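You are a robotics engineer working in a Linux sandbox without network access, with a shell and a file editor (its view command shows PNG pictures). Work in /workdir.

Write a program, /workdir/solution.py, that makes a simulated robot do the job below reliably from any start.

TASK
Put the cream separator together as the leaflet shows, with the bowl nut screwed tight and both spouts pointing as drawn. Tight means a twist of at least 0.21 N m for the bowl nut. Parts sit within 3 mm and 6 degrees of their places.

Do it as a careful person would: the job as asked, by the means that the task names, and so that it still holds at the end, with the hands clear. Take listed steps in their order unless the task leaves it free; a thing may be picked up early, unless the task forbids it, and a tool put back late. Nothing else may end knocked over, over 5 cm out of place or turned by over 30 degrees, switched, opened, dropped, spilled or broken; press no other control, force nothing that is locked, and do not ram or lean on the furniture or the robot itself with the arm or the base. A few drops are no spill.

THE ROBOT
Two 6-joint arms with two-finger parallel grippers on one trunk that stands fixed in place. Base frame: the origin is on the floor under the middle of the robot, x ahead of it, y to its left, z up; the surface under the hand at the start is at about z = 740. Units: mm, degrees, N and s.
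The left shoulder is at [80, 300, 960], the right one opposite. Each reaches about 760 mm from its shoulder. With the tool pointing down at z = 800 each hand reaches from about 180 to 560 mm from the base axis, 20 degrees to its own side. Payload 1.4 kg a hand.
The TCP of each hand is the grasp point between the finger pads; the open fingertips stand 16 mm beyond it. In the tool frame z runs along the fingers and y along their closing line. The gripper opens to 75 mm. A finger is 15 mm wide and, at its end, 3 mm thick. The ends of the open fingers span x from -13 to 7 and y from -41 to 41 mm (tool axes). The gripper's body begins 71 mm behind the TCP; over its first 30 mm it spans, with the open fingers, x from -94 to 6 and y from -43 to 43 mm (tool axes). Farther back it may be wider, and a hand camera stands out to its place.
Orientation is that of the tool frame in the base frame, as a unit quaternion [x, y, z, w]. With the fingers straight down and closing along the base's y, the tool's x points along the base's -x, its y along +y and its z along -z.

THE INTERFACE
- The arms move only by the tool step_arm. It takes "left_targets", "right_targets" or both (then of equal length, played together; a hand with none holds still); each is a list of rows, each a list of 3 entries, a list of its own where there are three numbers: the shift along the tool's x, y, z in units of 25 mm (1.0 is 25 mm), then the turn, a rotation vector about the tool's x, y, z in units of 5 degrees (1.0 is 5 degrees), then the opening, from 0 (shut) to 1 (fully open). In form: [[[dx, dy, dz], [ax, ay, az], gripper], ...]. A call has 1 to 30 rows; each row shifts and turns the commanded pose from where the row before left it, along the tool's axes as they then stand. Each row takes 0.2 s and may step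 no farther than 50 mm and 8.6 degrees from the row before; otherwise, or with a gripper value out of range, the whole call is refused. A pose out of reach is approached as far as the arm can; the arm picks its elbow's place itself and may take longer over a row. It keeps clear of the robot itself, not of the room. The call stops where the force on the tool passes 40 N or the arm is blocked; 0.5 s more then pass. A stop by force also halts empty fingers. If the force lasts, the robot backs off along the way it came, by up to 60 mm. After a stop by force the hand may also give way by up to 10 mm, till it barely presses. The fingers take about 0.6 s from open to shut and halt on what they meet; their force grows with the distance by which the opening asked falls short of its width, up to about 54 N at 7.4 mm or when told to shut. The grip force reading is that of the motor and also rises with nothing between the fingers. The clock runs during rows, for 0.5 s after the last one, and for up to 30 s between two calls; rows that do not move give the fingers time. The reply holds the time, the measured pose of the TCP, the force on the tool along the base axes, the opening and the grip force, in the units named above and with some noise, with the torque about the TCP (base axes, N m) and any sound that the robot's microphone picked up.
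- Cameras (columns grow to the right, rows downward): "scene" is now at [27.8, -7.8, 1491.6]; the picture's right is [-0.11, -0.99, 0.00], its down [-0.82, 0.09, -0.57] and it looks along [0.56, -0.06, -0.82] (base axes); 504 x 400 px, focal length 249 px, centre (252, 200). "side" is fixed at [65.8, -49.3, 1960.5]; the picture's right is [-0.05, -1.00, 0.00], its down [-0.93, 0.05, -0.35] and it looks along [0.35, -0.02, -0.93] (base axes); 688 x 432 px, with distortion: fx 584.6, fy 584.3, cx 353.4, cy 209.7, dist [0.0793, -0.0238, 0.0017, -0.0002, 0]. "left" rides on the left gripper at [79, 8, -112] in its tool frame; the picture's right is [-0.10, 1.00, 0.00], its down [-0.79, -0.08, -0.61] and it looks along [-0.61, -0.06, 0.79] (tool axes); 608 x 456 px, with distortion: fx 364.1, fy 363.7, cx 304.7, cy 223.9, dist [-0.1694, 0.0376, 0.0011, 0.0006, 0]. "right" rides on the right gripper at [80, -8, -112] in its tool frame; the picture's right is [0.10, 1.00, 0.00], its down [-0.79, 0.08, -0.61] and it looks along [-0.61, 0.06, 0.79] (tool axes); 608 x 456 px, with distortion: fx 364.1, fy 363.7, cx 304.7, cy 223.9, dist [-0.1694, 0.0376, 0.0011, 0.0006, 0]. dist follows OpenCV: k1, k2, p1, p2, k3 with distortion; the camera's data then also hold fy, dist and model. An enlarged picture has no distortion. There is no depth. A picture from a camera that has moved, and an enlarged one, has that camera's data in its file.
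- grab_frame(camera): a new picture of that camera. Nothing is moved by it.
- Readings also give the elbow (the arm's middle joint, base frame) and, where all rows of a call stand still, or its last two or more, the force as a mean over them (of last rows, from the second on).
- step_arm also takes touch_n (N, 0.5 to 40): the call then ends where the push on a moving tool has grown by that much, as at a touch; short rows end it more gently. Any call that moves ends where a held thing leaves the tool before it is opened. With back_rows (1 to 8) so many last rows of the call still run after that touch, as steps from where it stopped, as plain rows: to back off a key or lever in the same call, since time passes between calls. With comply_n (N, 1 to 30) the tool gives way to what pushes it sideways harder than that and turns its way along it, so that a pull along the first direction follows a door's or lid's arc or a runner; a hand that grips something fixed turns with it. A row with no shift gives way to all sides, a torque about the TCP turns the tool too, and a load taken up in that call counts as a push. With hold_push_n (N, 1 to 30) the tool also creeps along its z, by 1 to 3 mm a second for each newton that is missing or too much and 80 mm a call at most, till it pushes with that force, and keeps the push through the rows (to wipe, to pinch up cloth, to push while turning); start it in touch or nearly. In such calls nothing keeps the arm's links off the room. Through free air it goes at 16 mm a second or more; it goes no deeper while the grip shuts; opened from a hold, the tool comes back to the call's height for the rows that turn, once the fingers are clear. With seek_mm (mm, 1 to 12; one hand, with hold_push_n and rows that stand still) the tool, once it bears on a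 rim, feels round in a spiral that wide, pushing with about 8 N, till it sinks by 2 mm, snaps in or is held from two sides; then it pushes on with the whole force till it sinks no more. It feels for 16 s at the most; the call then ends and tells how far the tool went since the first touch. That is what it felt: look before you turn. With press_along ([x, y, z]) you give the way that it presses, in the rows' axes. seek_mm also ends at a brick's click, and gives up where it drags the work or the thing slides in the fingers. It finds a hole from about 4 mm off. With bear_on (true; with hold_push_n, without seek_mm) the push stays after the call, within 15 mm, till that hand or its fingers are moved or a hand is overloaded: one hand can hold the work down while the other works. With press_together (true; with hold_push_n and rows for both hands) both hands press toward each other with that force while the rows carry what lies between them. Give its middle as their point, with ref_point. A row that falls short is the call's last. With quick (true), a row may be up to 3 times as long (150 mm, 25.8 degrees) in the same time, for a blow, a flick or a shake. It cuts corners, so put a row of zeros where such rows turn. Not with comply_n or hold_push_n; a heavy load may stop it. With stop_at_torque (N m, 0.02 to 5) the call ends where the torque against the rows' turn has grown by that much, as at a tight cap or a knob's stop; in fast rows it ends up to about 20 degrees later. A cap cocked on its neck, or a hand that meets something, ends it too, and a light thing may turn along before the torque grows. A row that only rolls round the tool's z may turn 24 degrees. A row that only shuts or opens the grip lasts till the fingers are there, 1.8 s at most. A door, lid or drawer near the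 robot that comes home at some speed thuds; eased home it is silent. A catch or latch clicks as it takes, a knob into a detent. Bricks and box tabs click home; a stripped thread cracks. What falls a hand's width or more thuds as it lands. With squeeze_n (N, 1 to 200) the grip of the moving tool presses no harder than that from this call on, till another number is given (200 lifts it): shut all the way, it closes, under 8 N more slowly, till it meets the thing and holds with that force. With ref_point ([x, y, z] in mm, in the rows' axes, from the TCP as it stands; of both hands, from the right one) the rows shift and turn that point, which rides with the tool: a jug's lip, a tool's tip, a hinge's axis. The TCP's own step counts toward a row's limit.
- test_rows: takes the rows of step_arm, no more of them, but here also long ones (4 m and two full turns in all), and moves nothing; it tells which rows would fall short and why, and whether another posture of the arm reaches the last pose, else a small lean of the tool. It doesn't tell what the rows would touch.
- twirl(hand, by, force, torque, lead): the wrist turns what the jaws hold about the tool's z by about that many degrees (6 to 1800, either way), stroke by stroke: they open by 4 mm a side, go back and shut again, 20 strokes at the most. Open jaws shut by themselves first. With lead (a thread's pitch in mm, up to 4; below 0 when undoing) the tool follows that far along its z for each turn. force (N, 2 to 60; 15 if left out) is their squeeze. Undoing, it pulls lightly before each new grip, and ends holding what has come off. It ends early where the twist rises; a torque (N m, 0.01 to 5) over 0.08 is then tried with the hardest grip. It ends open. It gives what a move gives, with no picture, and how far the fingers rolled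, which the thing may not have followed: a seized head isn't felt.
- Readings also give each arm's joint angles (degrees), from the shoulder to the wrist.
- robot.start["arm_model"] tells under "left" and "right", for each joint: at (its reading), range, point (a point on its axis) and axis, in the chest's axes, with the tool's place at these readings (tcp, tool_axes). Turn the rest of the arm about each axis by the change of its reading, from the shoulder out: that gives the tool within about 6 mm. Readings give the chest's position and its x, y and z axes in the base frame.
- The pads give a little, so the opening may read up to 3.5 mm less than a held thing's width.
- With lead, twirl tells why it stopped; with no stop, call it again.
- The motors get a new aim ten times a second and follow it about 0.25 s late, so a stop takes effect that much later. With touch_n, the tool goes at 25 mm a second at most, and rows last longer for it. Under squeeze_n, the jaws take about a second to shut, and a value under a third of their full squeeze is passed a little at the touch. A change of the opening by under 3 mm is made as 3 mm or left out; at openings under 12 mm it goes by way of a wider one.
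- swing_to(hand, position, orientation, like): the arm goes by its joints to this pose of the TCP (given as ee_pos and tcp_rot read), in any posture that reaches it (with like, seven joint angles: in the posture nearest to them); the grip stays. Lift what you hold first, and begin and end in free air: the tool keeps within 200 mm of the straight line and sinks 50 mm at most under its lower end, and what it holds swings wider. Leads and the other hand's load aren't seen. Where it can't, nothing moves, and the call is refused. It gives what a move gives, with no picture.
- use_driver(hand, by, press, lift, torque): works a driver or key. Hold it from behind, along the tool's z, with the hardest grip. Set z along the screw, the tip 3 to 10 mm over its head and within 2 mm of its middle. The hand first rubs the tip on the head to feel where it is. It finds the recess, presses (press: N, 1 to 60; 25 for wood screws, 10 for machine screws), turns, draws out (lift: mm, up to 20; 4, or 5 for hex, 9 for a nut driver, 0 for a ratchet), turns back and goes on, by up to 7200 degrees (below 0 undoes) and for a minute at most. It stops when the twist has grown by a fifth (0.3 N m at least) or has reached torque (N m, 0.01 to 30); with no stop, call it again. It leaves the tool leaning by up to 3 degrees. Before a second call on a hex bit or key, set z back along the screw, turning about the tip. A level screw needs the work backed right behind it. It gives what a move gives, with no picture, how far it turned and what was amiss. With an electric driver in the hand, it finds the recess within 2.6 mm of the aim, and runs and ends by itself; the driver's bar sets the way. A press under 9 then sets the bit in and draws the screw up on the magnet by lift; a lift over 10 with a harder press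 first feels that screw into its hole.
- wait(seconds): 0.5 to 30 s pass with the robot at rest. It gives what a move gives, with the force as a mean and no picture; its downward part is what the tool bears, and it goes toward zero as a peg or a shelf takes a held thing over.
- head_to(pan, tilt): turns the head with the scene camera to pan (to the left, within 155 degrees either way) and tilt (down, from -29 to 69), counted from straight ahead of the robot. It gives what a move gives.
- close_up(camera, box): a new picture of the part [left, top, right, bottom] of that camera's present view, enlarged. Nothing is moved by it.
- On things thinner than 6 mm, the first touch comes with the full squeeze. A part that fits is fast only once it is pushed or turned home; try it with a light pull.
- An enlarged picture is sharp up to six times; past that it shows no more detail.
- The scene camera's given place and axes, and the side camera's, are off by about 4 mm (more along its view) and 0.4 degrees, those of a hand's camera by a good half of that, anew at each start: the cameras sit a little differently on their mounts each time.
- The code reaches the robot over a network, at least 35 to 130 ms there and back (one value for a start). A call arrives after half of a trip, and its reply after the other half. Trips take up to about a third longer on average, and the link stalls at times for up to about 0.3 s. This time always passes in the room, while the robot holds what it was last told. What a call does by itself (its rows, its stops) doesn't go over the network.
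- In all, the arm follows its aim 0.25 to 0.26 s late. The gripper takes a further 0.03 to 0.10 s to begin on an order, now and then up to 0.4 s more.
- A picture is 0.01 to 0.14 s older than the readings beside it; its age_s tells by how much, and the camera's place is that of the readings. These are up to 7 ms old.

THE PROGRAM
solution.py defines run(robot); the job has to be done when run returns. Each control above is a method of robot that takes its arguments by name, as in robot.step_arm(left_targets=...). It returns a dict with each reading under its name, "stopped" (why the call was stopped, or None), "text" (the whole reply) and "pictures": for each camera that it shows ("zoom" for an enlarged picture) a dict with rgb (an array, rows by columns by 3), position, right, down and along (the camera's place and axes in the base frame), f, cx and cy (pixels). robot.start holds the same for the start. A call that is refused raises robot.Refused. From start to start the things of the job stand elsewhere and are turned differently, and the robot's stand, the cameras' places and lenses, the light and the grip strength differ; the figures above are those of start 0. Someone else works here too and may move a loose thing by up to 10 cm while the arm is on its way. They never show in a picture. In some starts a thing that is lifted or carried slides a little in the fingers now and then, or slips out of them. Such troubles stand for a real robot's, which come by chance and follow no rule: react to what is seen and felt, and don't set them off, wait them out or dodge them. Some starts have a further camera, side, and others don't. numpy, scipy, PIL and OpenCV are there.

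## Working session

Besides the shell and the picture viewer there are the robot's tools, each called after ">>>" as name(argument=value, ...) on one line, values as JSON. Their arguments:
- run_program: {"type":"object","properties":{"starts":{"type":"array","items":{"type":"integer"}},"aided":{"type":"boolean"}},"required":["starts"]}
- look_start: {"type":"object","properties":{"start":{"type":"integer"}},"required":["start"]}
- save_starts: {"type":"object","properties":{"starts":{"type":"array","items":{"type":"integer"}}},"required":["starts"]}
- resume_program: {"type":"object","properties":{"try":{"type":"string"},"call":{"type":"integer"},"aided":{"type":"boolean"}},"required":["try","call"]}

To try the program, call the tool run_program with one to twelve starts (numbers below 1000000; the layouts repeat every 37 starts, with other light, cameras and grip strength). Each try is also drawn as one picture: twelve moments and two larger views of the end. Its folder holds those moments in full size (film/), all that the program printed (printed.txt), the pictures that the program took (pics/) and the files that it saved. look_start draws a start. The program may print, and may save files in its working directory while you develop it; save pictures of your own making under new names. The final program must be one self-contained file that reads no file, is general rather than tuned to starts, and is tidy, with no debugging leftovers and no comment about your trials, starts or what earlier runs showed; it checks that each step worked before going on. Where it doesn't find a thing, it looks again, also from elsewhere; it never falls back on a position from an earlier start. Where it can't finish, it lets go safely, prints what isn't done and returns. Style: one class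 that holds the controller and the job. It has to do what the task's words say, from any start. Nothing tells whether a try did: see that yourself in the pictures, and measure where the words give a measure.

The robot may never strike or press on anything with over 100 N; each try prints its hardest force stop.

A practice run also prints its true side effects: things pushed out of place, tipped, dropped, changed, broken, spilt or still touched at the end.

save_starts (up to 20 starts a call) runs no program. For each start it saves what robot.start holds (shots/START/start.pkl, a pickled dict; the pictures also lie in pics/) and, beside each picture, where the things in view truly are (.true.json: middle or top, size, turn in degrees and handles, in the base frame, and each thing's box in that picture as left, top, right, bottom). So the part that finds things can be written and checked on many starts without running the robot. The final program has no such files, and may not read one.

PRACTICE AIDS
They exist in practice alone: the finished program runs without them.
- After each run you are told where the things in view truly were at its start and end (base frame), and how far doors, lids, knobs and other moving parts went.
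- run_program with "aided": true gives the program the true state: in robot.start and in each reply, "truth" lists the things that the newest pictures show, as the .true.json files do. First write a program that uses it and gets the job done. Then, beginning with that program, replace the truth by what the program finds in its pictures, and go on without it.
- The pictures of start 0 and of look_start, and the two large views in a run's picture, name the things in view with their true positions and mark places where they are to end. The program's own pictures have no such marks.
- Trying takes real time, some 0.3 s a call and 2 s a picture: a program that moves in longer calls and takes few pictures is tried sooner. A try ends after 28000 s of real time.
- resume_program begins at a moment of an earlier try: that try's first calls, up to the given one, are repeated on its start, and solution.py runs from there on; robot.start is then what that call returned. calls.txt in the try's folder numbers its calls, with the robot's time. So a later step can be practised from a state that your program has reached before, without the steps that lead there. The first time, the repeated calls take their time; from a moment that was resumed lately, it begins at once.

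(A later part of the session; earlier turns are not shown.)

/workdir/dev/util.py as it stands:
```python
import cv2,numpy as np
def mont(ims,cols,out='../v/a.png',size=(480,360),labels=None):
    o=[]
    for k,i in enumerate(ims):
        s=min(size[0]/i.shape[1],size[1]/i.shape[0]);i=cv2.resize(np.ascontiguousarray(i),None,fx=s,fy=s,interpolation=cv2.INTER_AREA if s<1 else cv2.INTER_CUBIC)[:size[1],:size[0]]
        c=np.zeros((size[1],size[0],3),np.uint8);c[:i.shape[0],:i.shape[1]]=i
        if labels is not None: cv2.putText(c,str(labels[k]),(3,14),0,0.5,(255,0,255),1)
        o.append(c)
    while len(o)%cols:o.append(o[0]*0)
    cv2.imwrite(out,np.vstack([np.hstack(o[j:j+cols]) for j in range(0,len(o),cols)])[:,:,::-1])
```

View /workdir/v/a.png

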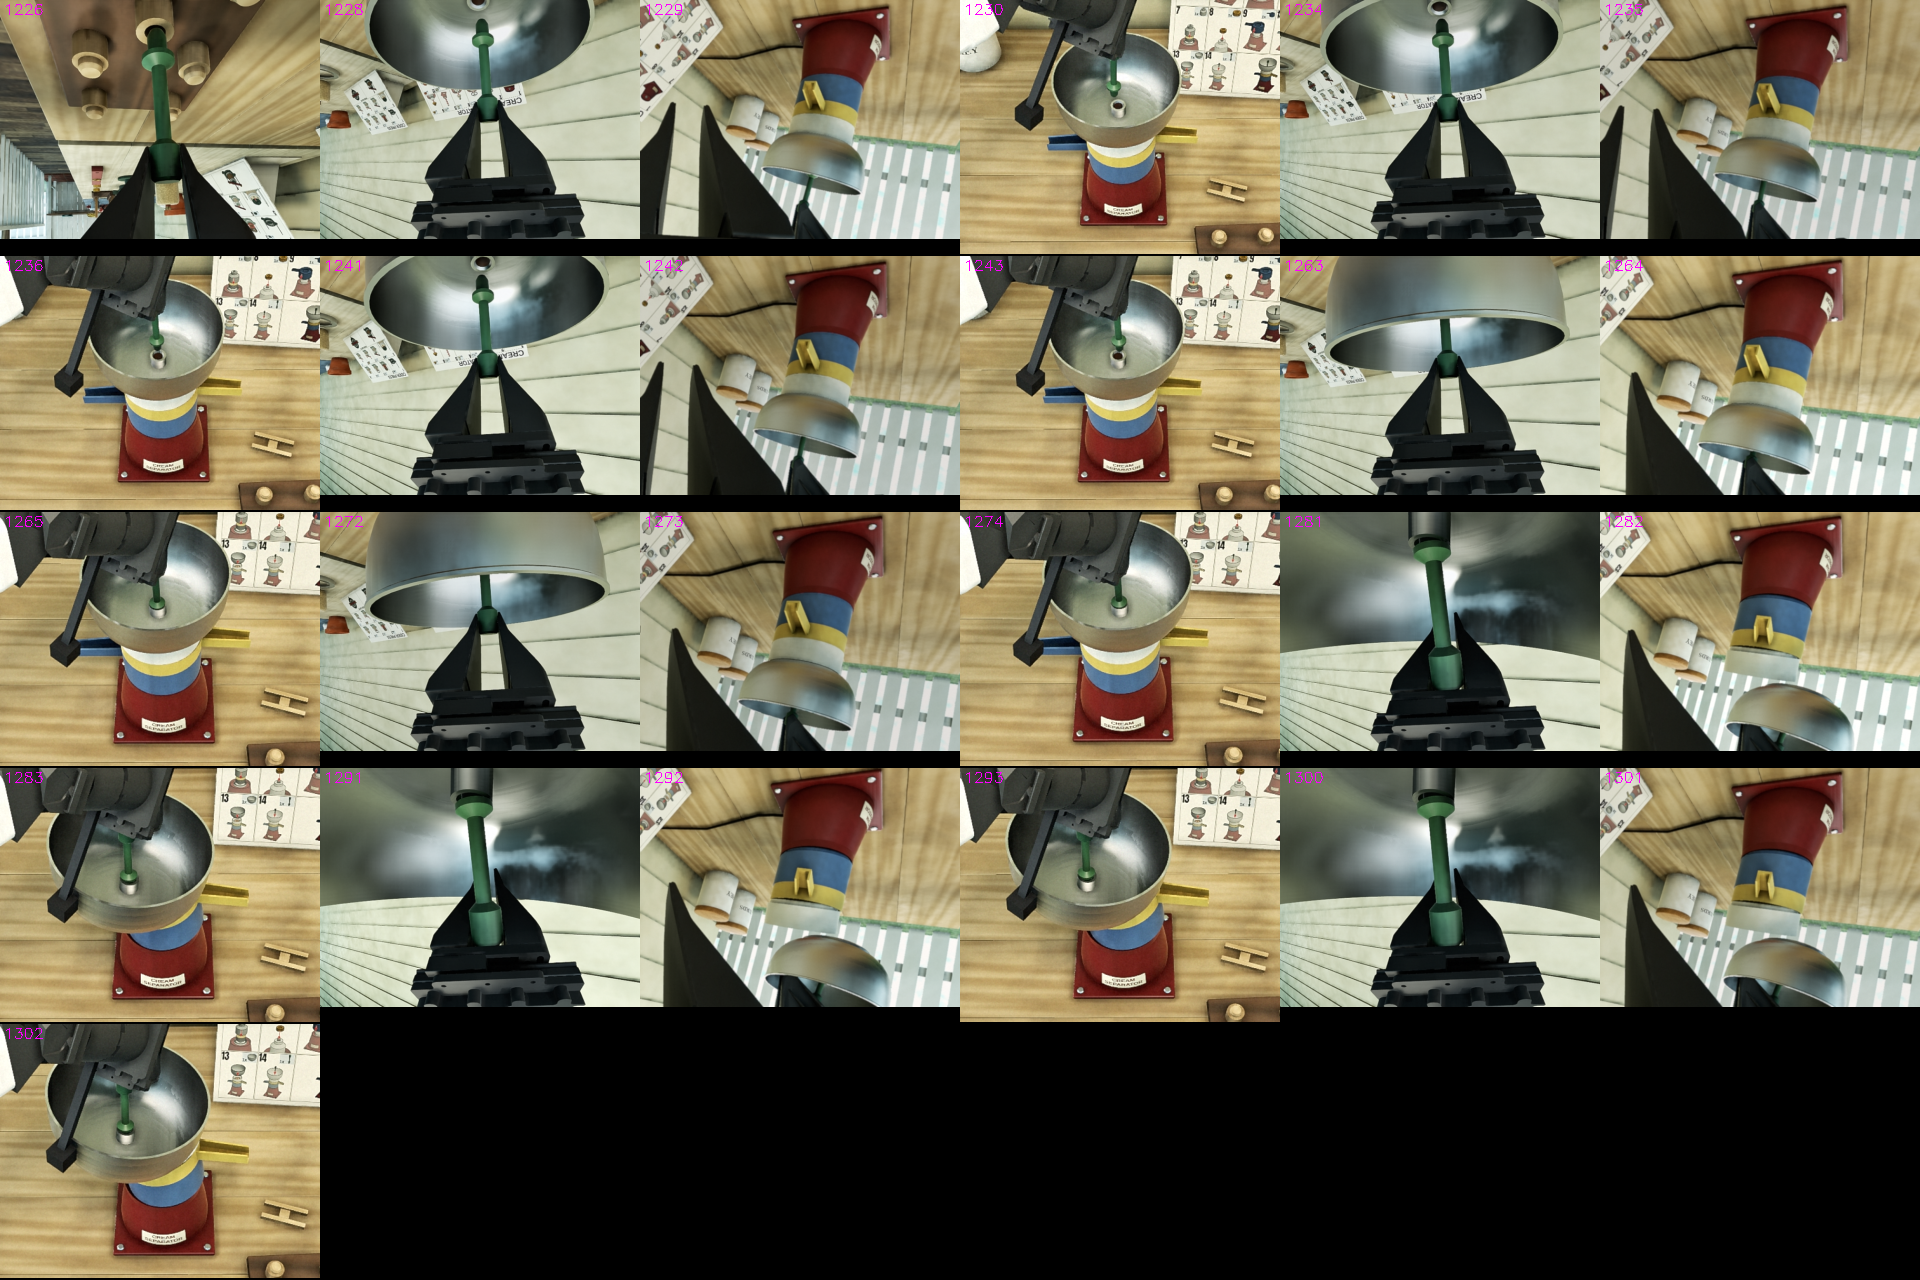

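```bash
cd /workdir/runs/047_start121/pics && for n in 1241 1263 1272 1281 1291 1300 1311 1318 1328 1337 1349; do echo $n $(cat ${n}_zoom.json | cut -c1-175); done; sed -n 1195,1226p ../calls.txt | awk '{printf "%s:%s:%s ", $1,$2,substr($4,1,5)}'; echo; cd /workdir; sed -n '/def settle/,/def line/p' src/g_move.py | head -60; sed -n '/def send/,/^    def [a-z_]*(/p' src/g_move.py | head -50; grep -n '"plug"\|plug=' src/d_parts.py
```

```text
1241 {"position": [338.9, 117.5, 1096.9], "right": [0.5751, 0.817, 0.0437], "down": [0.0698, -0.1023, 0.9923], "along": [0.8151, -0.5676, -0.1159], "f": 311.6, "cx": 320.1, "cy": 2
1263 {"position": [335.9, 118.4, 1067.9], "right": [0.5677, 0.822, 0.0471], "down": [0.0656, -0.1022, 0.9926], "along": [0.8206, -0.5603, -0.112], "f": 311.6, "cx": 320.1, "cy": 23
1272 {"position": [335.4, 115.1, 1068.4], "right": [0.5679, 0.8217, 0.0483], "down": [0.0605, -0.1002, 0.9931], "along": [0.8209, -0.561, -0.1066], "f": 311.6, "cx": 320.1, "cy": 2
1281 {"position": [336.4, 119.5, 1066.6], "right": [0.5664, 0.8231, 0.0416], "down": [0.07, -0.0983, 0.9927], "along": [0.8211, -0.5594, -0.1133], "f": 311.6, "cx": 320.1, "cy": 23
1291 {"position": [340.7, 123.2, 1064.5], "right": [0.5668, 0.8224, 0.049], "down": [0.0585, -0.0995, 0.9933], "along": [0.8218, -0.5601, -0.1045], "f": 311.6, "cx": 320.1, "cy": 2
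1300 {"position": [344.9, 123.0, 1066.1], "right": [0.5692, 0.821, 0.0447], "down": [0.0626, -0.0975, 0.9932], "along": [0.8198, -0.5626, -0.1068], "f": 311.6, "cx": 320.1, "cy": 2
1311 {"position": [338.1, 120.9, 1066.8], "right": [0.5666, 0.8226, 0.0488], "down": [0.0608, -0.1008, 0.9931], "along": [0.8218, -0.5597, -0.107], "f": 311.6, "cx": 320.1, "cy": 2
1318 {"position": [339.5, 118.1, 1062.5], "right": [0.5661, 0.8231, 0.0448], "down": [0.0644, -0.0984, 0.993], "along": [0.8218, -0.5594, -0.1087], "f": 311.6, "cx": 320.1, "cy": 2
1328 {"position": [340.9, 116.4, 1055.2], "right": [0.5649, 0.8236, 0.0493], "down": [0.0675, -0.1057, 0.9921], "along": [0.8224, -0.5572, -0.1154], "f": 311.6, "cx": 320.1, "cy":
1337 {"position": [335.5, 115.6, 1052.9], "right": [0.5635, 0.8246, 0.0503], "down": [0.0621, -0.1029, 0.9928], "along": [0.8237, -0.5562, -0.1093], "f": 311.6, "cx": 320.1, "cy":
1349 {"position": [306.4, 129.1, 1111.9], "right": [0.5647, 0.8242, 0.0412], "down": [0.0395, -0.0768, 0.9963], "along": [0.8243, -0.561, -0.0759], "f": 311.6, "cx": 320.1, "cy": 2
1195:1977.1:step_ 1196:1977.9:step_ 1197:1979.2:step_ 1198:1980.8:step_ 1199:1982.4:step_ 1200:1984.0:step_ 1201:1985.6:step_ 1202:1987.2:step_ 1203:1988.8:step_ 1204:1990.3:step_ 1205:1990.4:close 1206:1990.5:close 1207:1991.1:close 1208:1993.5:step_ 1209:1994.3:step_ 1210:1995.1:step_ 1211:1995.9:step_ 1212:1996.7:step_ 1213:1997.5:step_ 1214:1997.6:close 1215:1997.7:close 1216:1998.2:close 1217:2000.6:step_ 1218:2001.4:step_ 1219:2002.7:step_ 1220:2003.5:step_ 1221:2004.3:step_ 1222:2005.0:step_ 1223:2005.1:close 1224:2005.2:close 1225:2005.8:close 1226:2008.7:step_ 
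    def settle(self, hand, goal, point, tolerance=0.7, tries=10):
        """Edge a point of the tool up to its goal, each time with the few joints that help most. Returns what is left."""
        arm, weights = self.arms[hand], np.array([1.5, 1.5, 1, 1, 1, 0.7])
        masks, spent = grid(*[(0, 1)] * 6), np.zeros(3)
        for _ in range(tries):
            tool = self.tool(hand)
            error = np.r_[rotvec(goal @ inv(tool)), apply(goal, point) - apply(tool, point)]
            if norm(error[3:5]) < tolerance and abs(error[5]) < 1.5 * tolerance and norm(error[:3]) < max(1, tolerance):
                break
            frames = chain(hand, arm.angles)
            slope = jacobian(frames, apply(frames[-1], point))
            slopes = slope * weights[:, None] * masks[:, None]
            moves = np.linalg.solve(slopes.mT @ slopes + 0.15 * np.eye(6), (slopes.mT @ (error * weights))[..., None])
            costs = (((slopes @ moves)[..., 0] - error * weights) ** 2).sum(1)
            moves = moves[..., 0]
            move = 0.8 * moves[np.argmin(costs + (0.15 * moves**2 + 0.04 * masks + 0.08 * (moves * arm.play < 0)).sum(1))]
            self.send(hand, [arm.command + move + (move != 0) * (np.sign(move) * STICTION - arm.play)])
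            spent += slope[3:] @ move - apply(self.tool(hand), point) + apply(tool, point)
            if norm(spent) > 10:
                break
        return apply(goal, point) - apply(self.tool(hand), point)

    def route(self, hand, goal):
        """A path to a posture that rises clear of everything, stepping aside at either end where something is overhead."""
        arm = self.arms[hand]

        def path(rise, *sidesteps):
            ends = [shifted(hand, end, shift) for end, shift in zip((arm.angles, goal), sidesteps)]
            return paced(hand, [arm.angles, ends[0], *(lifted(hand, end, *rise) for end in ends), ends[1], goal])

        @cache
        def cost(choice):
            gaps = self.clearance(hand, path(*choice), max(arm.opening, self.reply[hand + "_opening"]), self.held(hand))
            return len(gaps) + ((40 - gaps) ** 3).sum() / 300 + ((15 - gaps).clip(0) ** 2).sum() + 2 * norm(choice[1:], axis=1).sum()

        choice = (RISES[0], SIDESTEPS[0], SIDESTEPS[0])
        for index, variants in ((0, RISES), (1, SIDESTEPS), (2, SIDESTEPS), (0, RISES)):
            choice = min(((*choice[:index], variant, *choice[index + 1:]) for variant in variants), key=cost)
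        return path(*choice)

    def travel(self, hand, goal):
        if goal is None:
            raise Trouble("a pose is out of reach")
        arm, path = self.arms[hand], self.route(hand, goal)
        arm.slack = self.fresh_slack()
        self.follow(hand, path)
        if self.held(hand) is None:
            arm.command = arm.angles + np.clip(arm.command - arm.angles, -STICTION - 0.3, STICTION + 0.3)

    def parked(self, hand):
        return abs(self.arms[hand].angles - PARK[hand]).max() < 6

    def park(self, hand):
        if not self.parked(hand):
            self.travel(hand, PARK[hand])
        if self.arms[hand].opening > NARROW:
            self.work_fingers(hand, NARROW)

    def held(self, hand):
        return next((thing for thing in self.things if thing.hand == hand), None)
    def send(self, hand, path, **options):
        """Command joint postures in turn. A stop on the way is a trouble."""
        arm = self.arms[hand]
        rows, before, start = self.rows(hand, path), arm.command, arm.angles
        for first in range(0, len(rows), 30):
            self.reply = self.robot.step_arm(**{hand + "_targets": rows[first:first + 30]}, **options)
            stopped, short = self.reply["stopped"], "out of reach" in self.reply["text"]
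            if stopped or short:
                break
        arm.angles, arm.command = read_joints(self.reply, hand), np.array(path[-1])
        self.track_friction(arm, np.diff([before, *path], axis=0), arm.angles - start)
        if stopped or short:
            arm.command, arm.play = arm.angles.copy(), np.zeros(6)
        if stopped and "left the tool" in stopped:
            self.forget(self.held(hand))
        if stopped or short and norm((forward(hand, path[-1]) - forward(hand, arm.angles))[:3, 3]) > 8:
            raise Trouble(stopped or "the arm fell short")

    @staticmethod
    def track_friction(arm, commanded, moved):
31:    handling("plug", 81, (1, 0, 8), 18, 38, 25, 229.6, 244.5, [260, 255], drop=10.5, tilts=(15, 85), play=1.5),
```

```bash
cd /workdir/dev && cat > extra.py <<'EOF'
import cv2,glob,re,sys
from util import mont
num=lambda f:int(re.findall(r'(\d+)_[a-z]+\.png',f)[0])
ims=[];lab=[]
for s in (114,117,118,124,121):
    d='/workdir/runs/047_start%d'%s
    calls=[x.split() for x in open(d+'/calls.txt')]
    pc=[c for c in calls if c[-1] in('close_up','grab_frame')]
    F=sorted(glob.glob(d+'/pics/*.png'),key=num)[-len(pc):]
    for k,c in enumerate(pc):
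        if c[-1]=='grab_frame' and 75<int(c[0])<1250:
            print(s,c,F[k].split('/')[-1])
            for j in (-8,-6,-4,-3,-2,-1,0,9):
                ims.append(cv2.imread(F[k+j])[...,::-1]);lab.append('%d %d'%(s,num(F[k+j])))
mont(ims,8,size=(240,185),labels=lab)
EOF
python extra.py; cd /workdir; cmp solution.py runs/047_start125/solution.py && echo same; grep -n -i -E "open\(|pickle|truth|debug|imwrite|start [0-9]|TODO" solution.py; grep -n "^class \|print(" solution.py
```

```text
114 ['346', '595.6', 's', 'grab_frame'] 384_scene.png
117 ['149', '362.2', 's', 'grab_frame'] 176_scene.png
117 ['195', '473.1', 's', 'grab_frame'] 225_scene.png
117 ['508', '954.5', 's', 'grab_frame'] 550_scene.png
117 ['546', '1029.7', 's', 'grab_frame'] 589_scene.png
118 ['749', '1185.4', 's', 'grab_frame'] 798_scene.png
118 ['826', '1361.6', 's', 'grab_frame'] 877_scene.png
124 ['865', '1361.0', 's', 'grab_frame'] 917_scene.png
121 ['368', '622.6', 's', 'grab_frame'] 406_scene.png
121 ['415', '730.6', 's', 'grab_frame'] 456_scene.png
121 ['448', '813.5', 's', 'grab_frame'] 490_scene.png
same
657:class Assembler:
1973:            print("The separator is put together.")
1975:            print(f"Stopped: {trouble}. Not done:", ", ".join(PARTS[len(self.stack[1:]):] + ("the last check of the spouts",)))
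```

View /workdir/v/a.png

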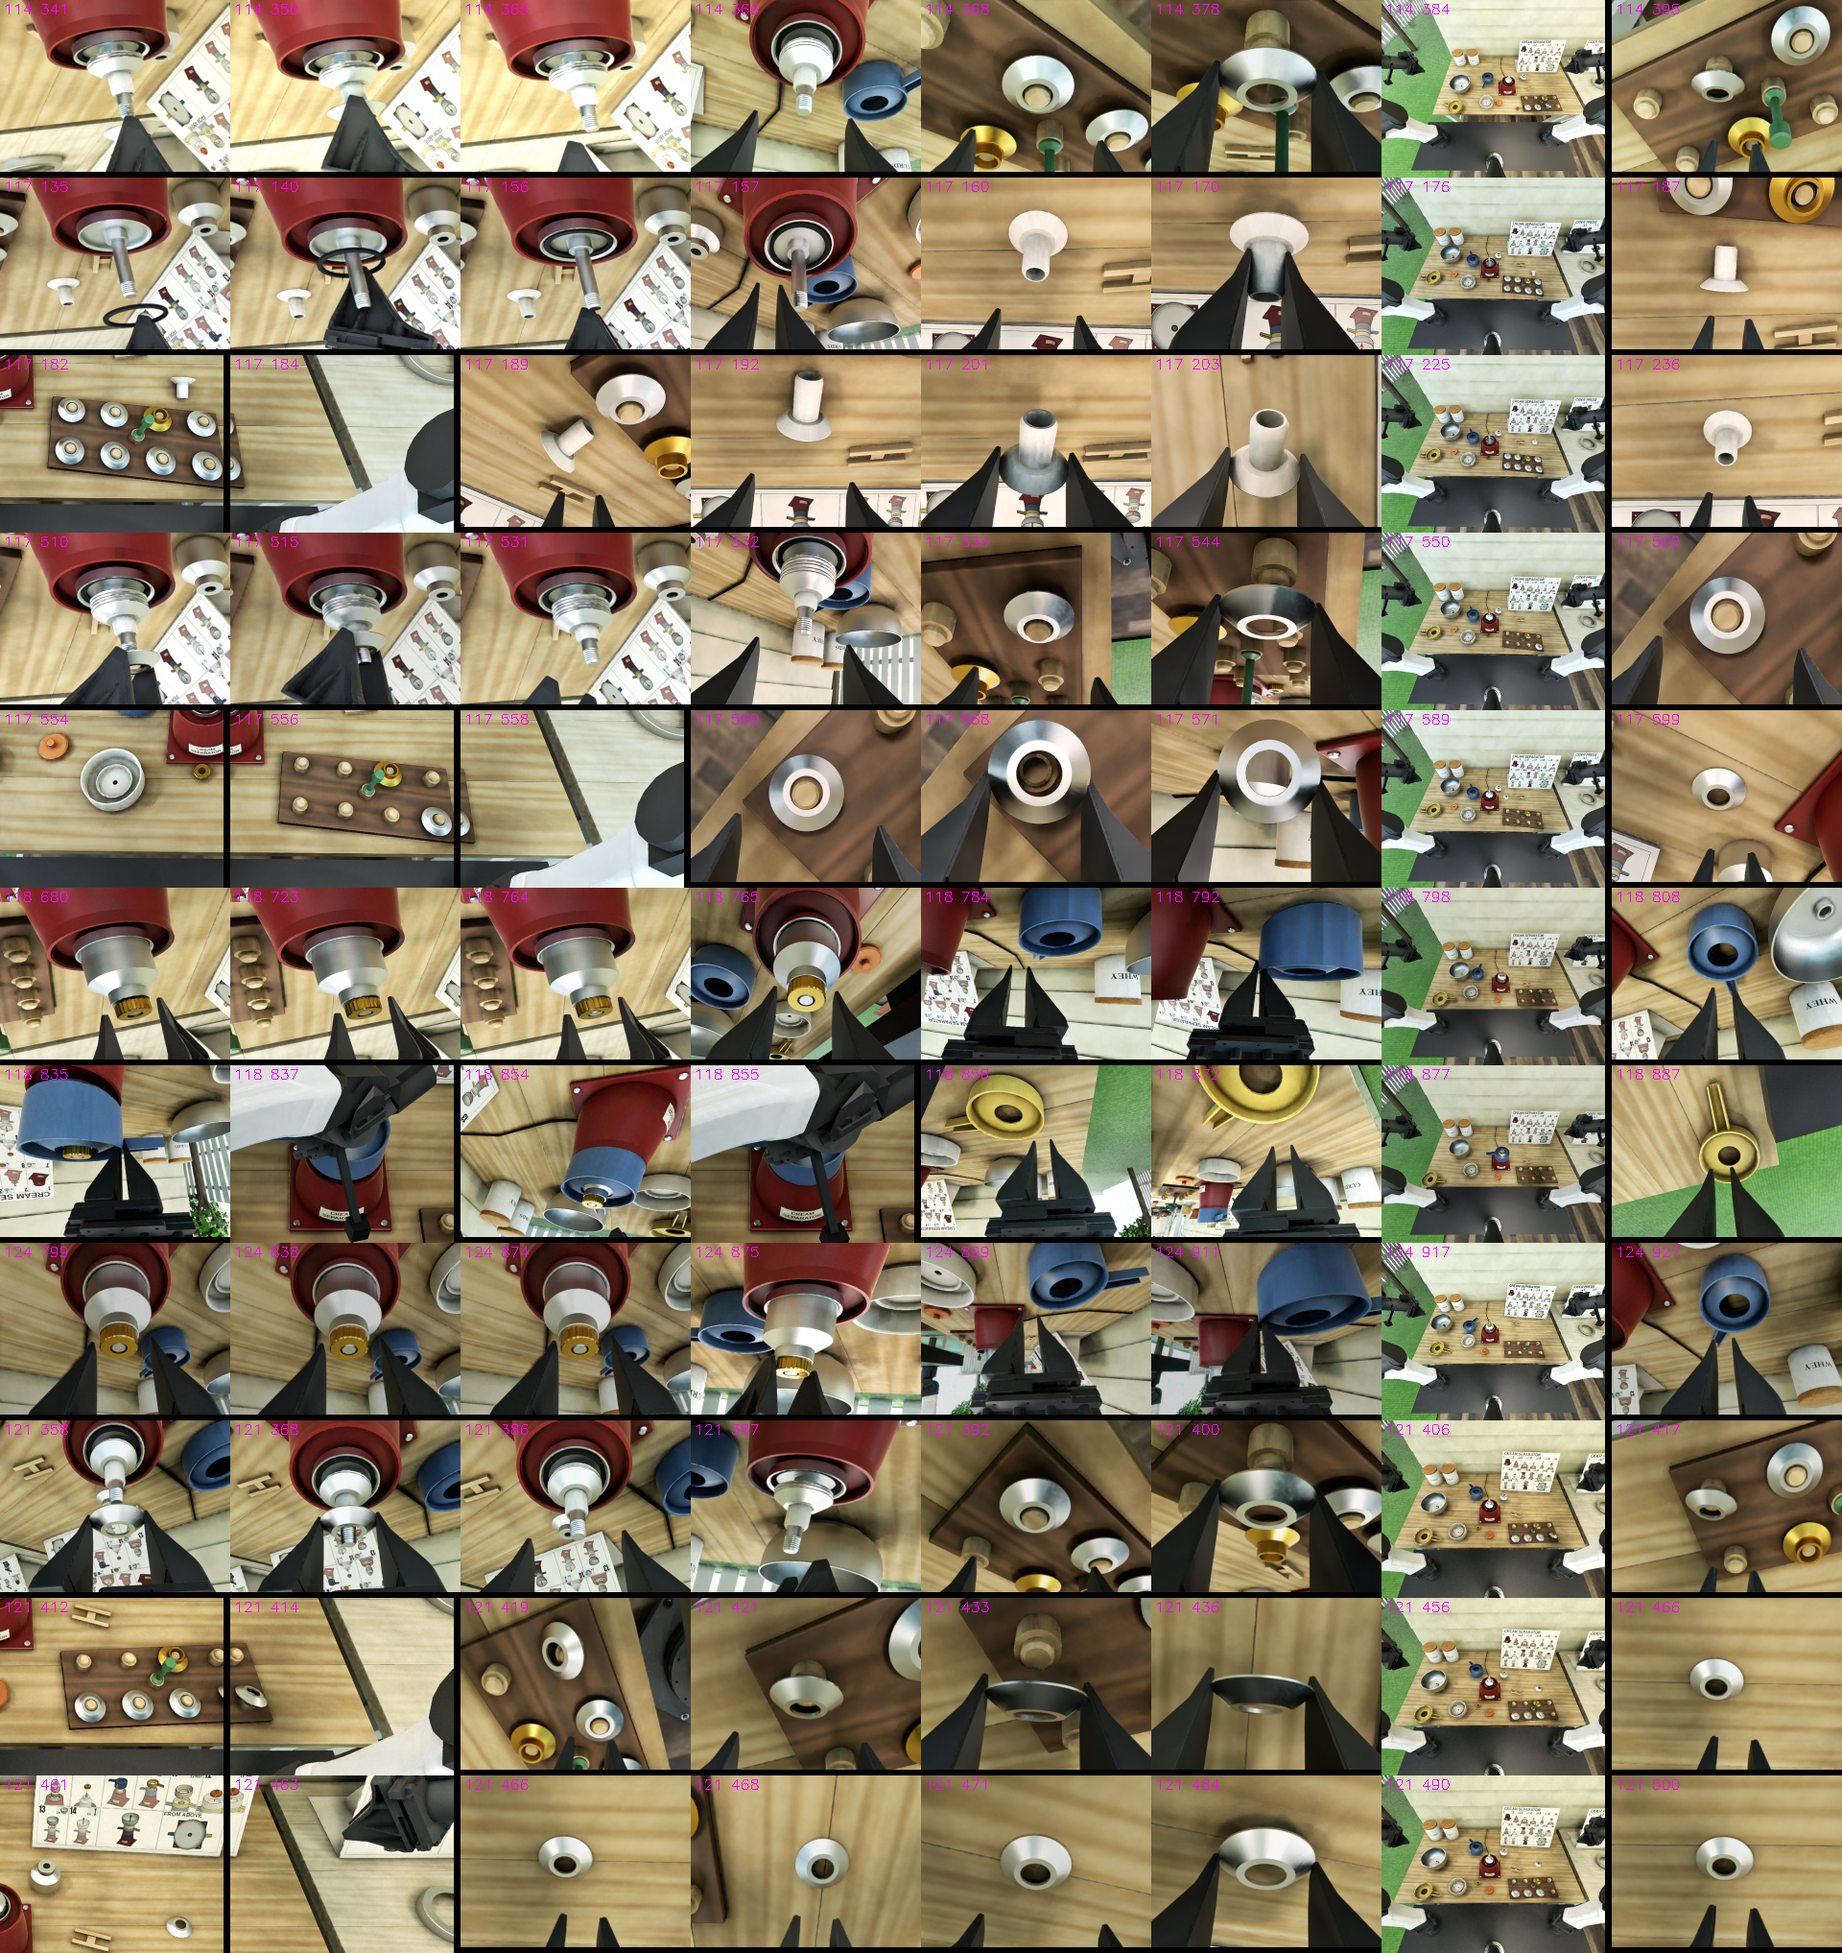

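```bash
cd /workdir && for d in runs/047_start*; do cmp -s solution.py $d/solution.py && echo "$d same: $(tail -1 $d/printed.txt)"; done; python -m py_compile solution.py && echo compiles
```

```text
runs/047_start114 same: The separator is put together.
runs/047_start115 same: The separator is put together.
runs/047_start116 same: The separator is put together.
runs/047_start117 same: The separator is put together.
runs/047_start118 same: The separator is put together.
runs/047_start119 same: The separator is put together.
runs/047_start120 same: The separator is put together.
runs/047_start121 same: Stopped: plug: there is no way to grip it. Not done: plug, the last check of the spouts
runs/047_start122 same: The separator is put together.
runs/047_start123 same: The separator is put together.
runs/047_start124 same: The separator is put together.
runs/047_start125 same: The separator is put together.
compiles
```

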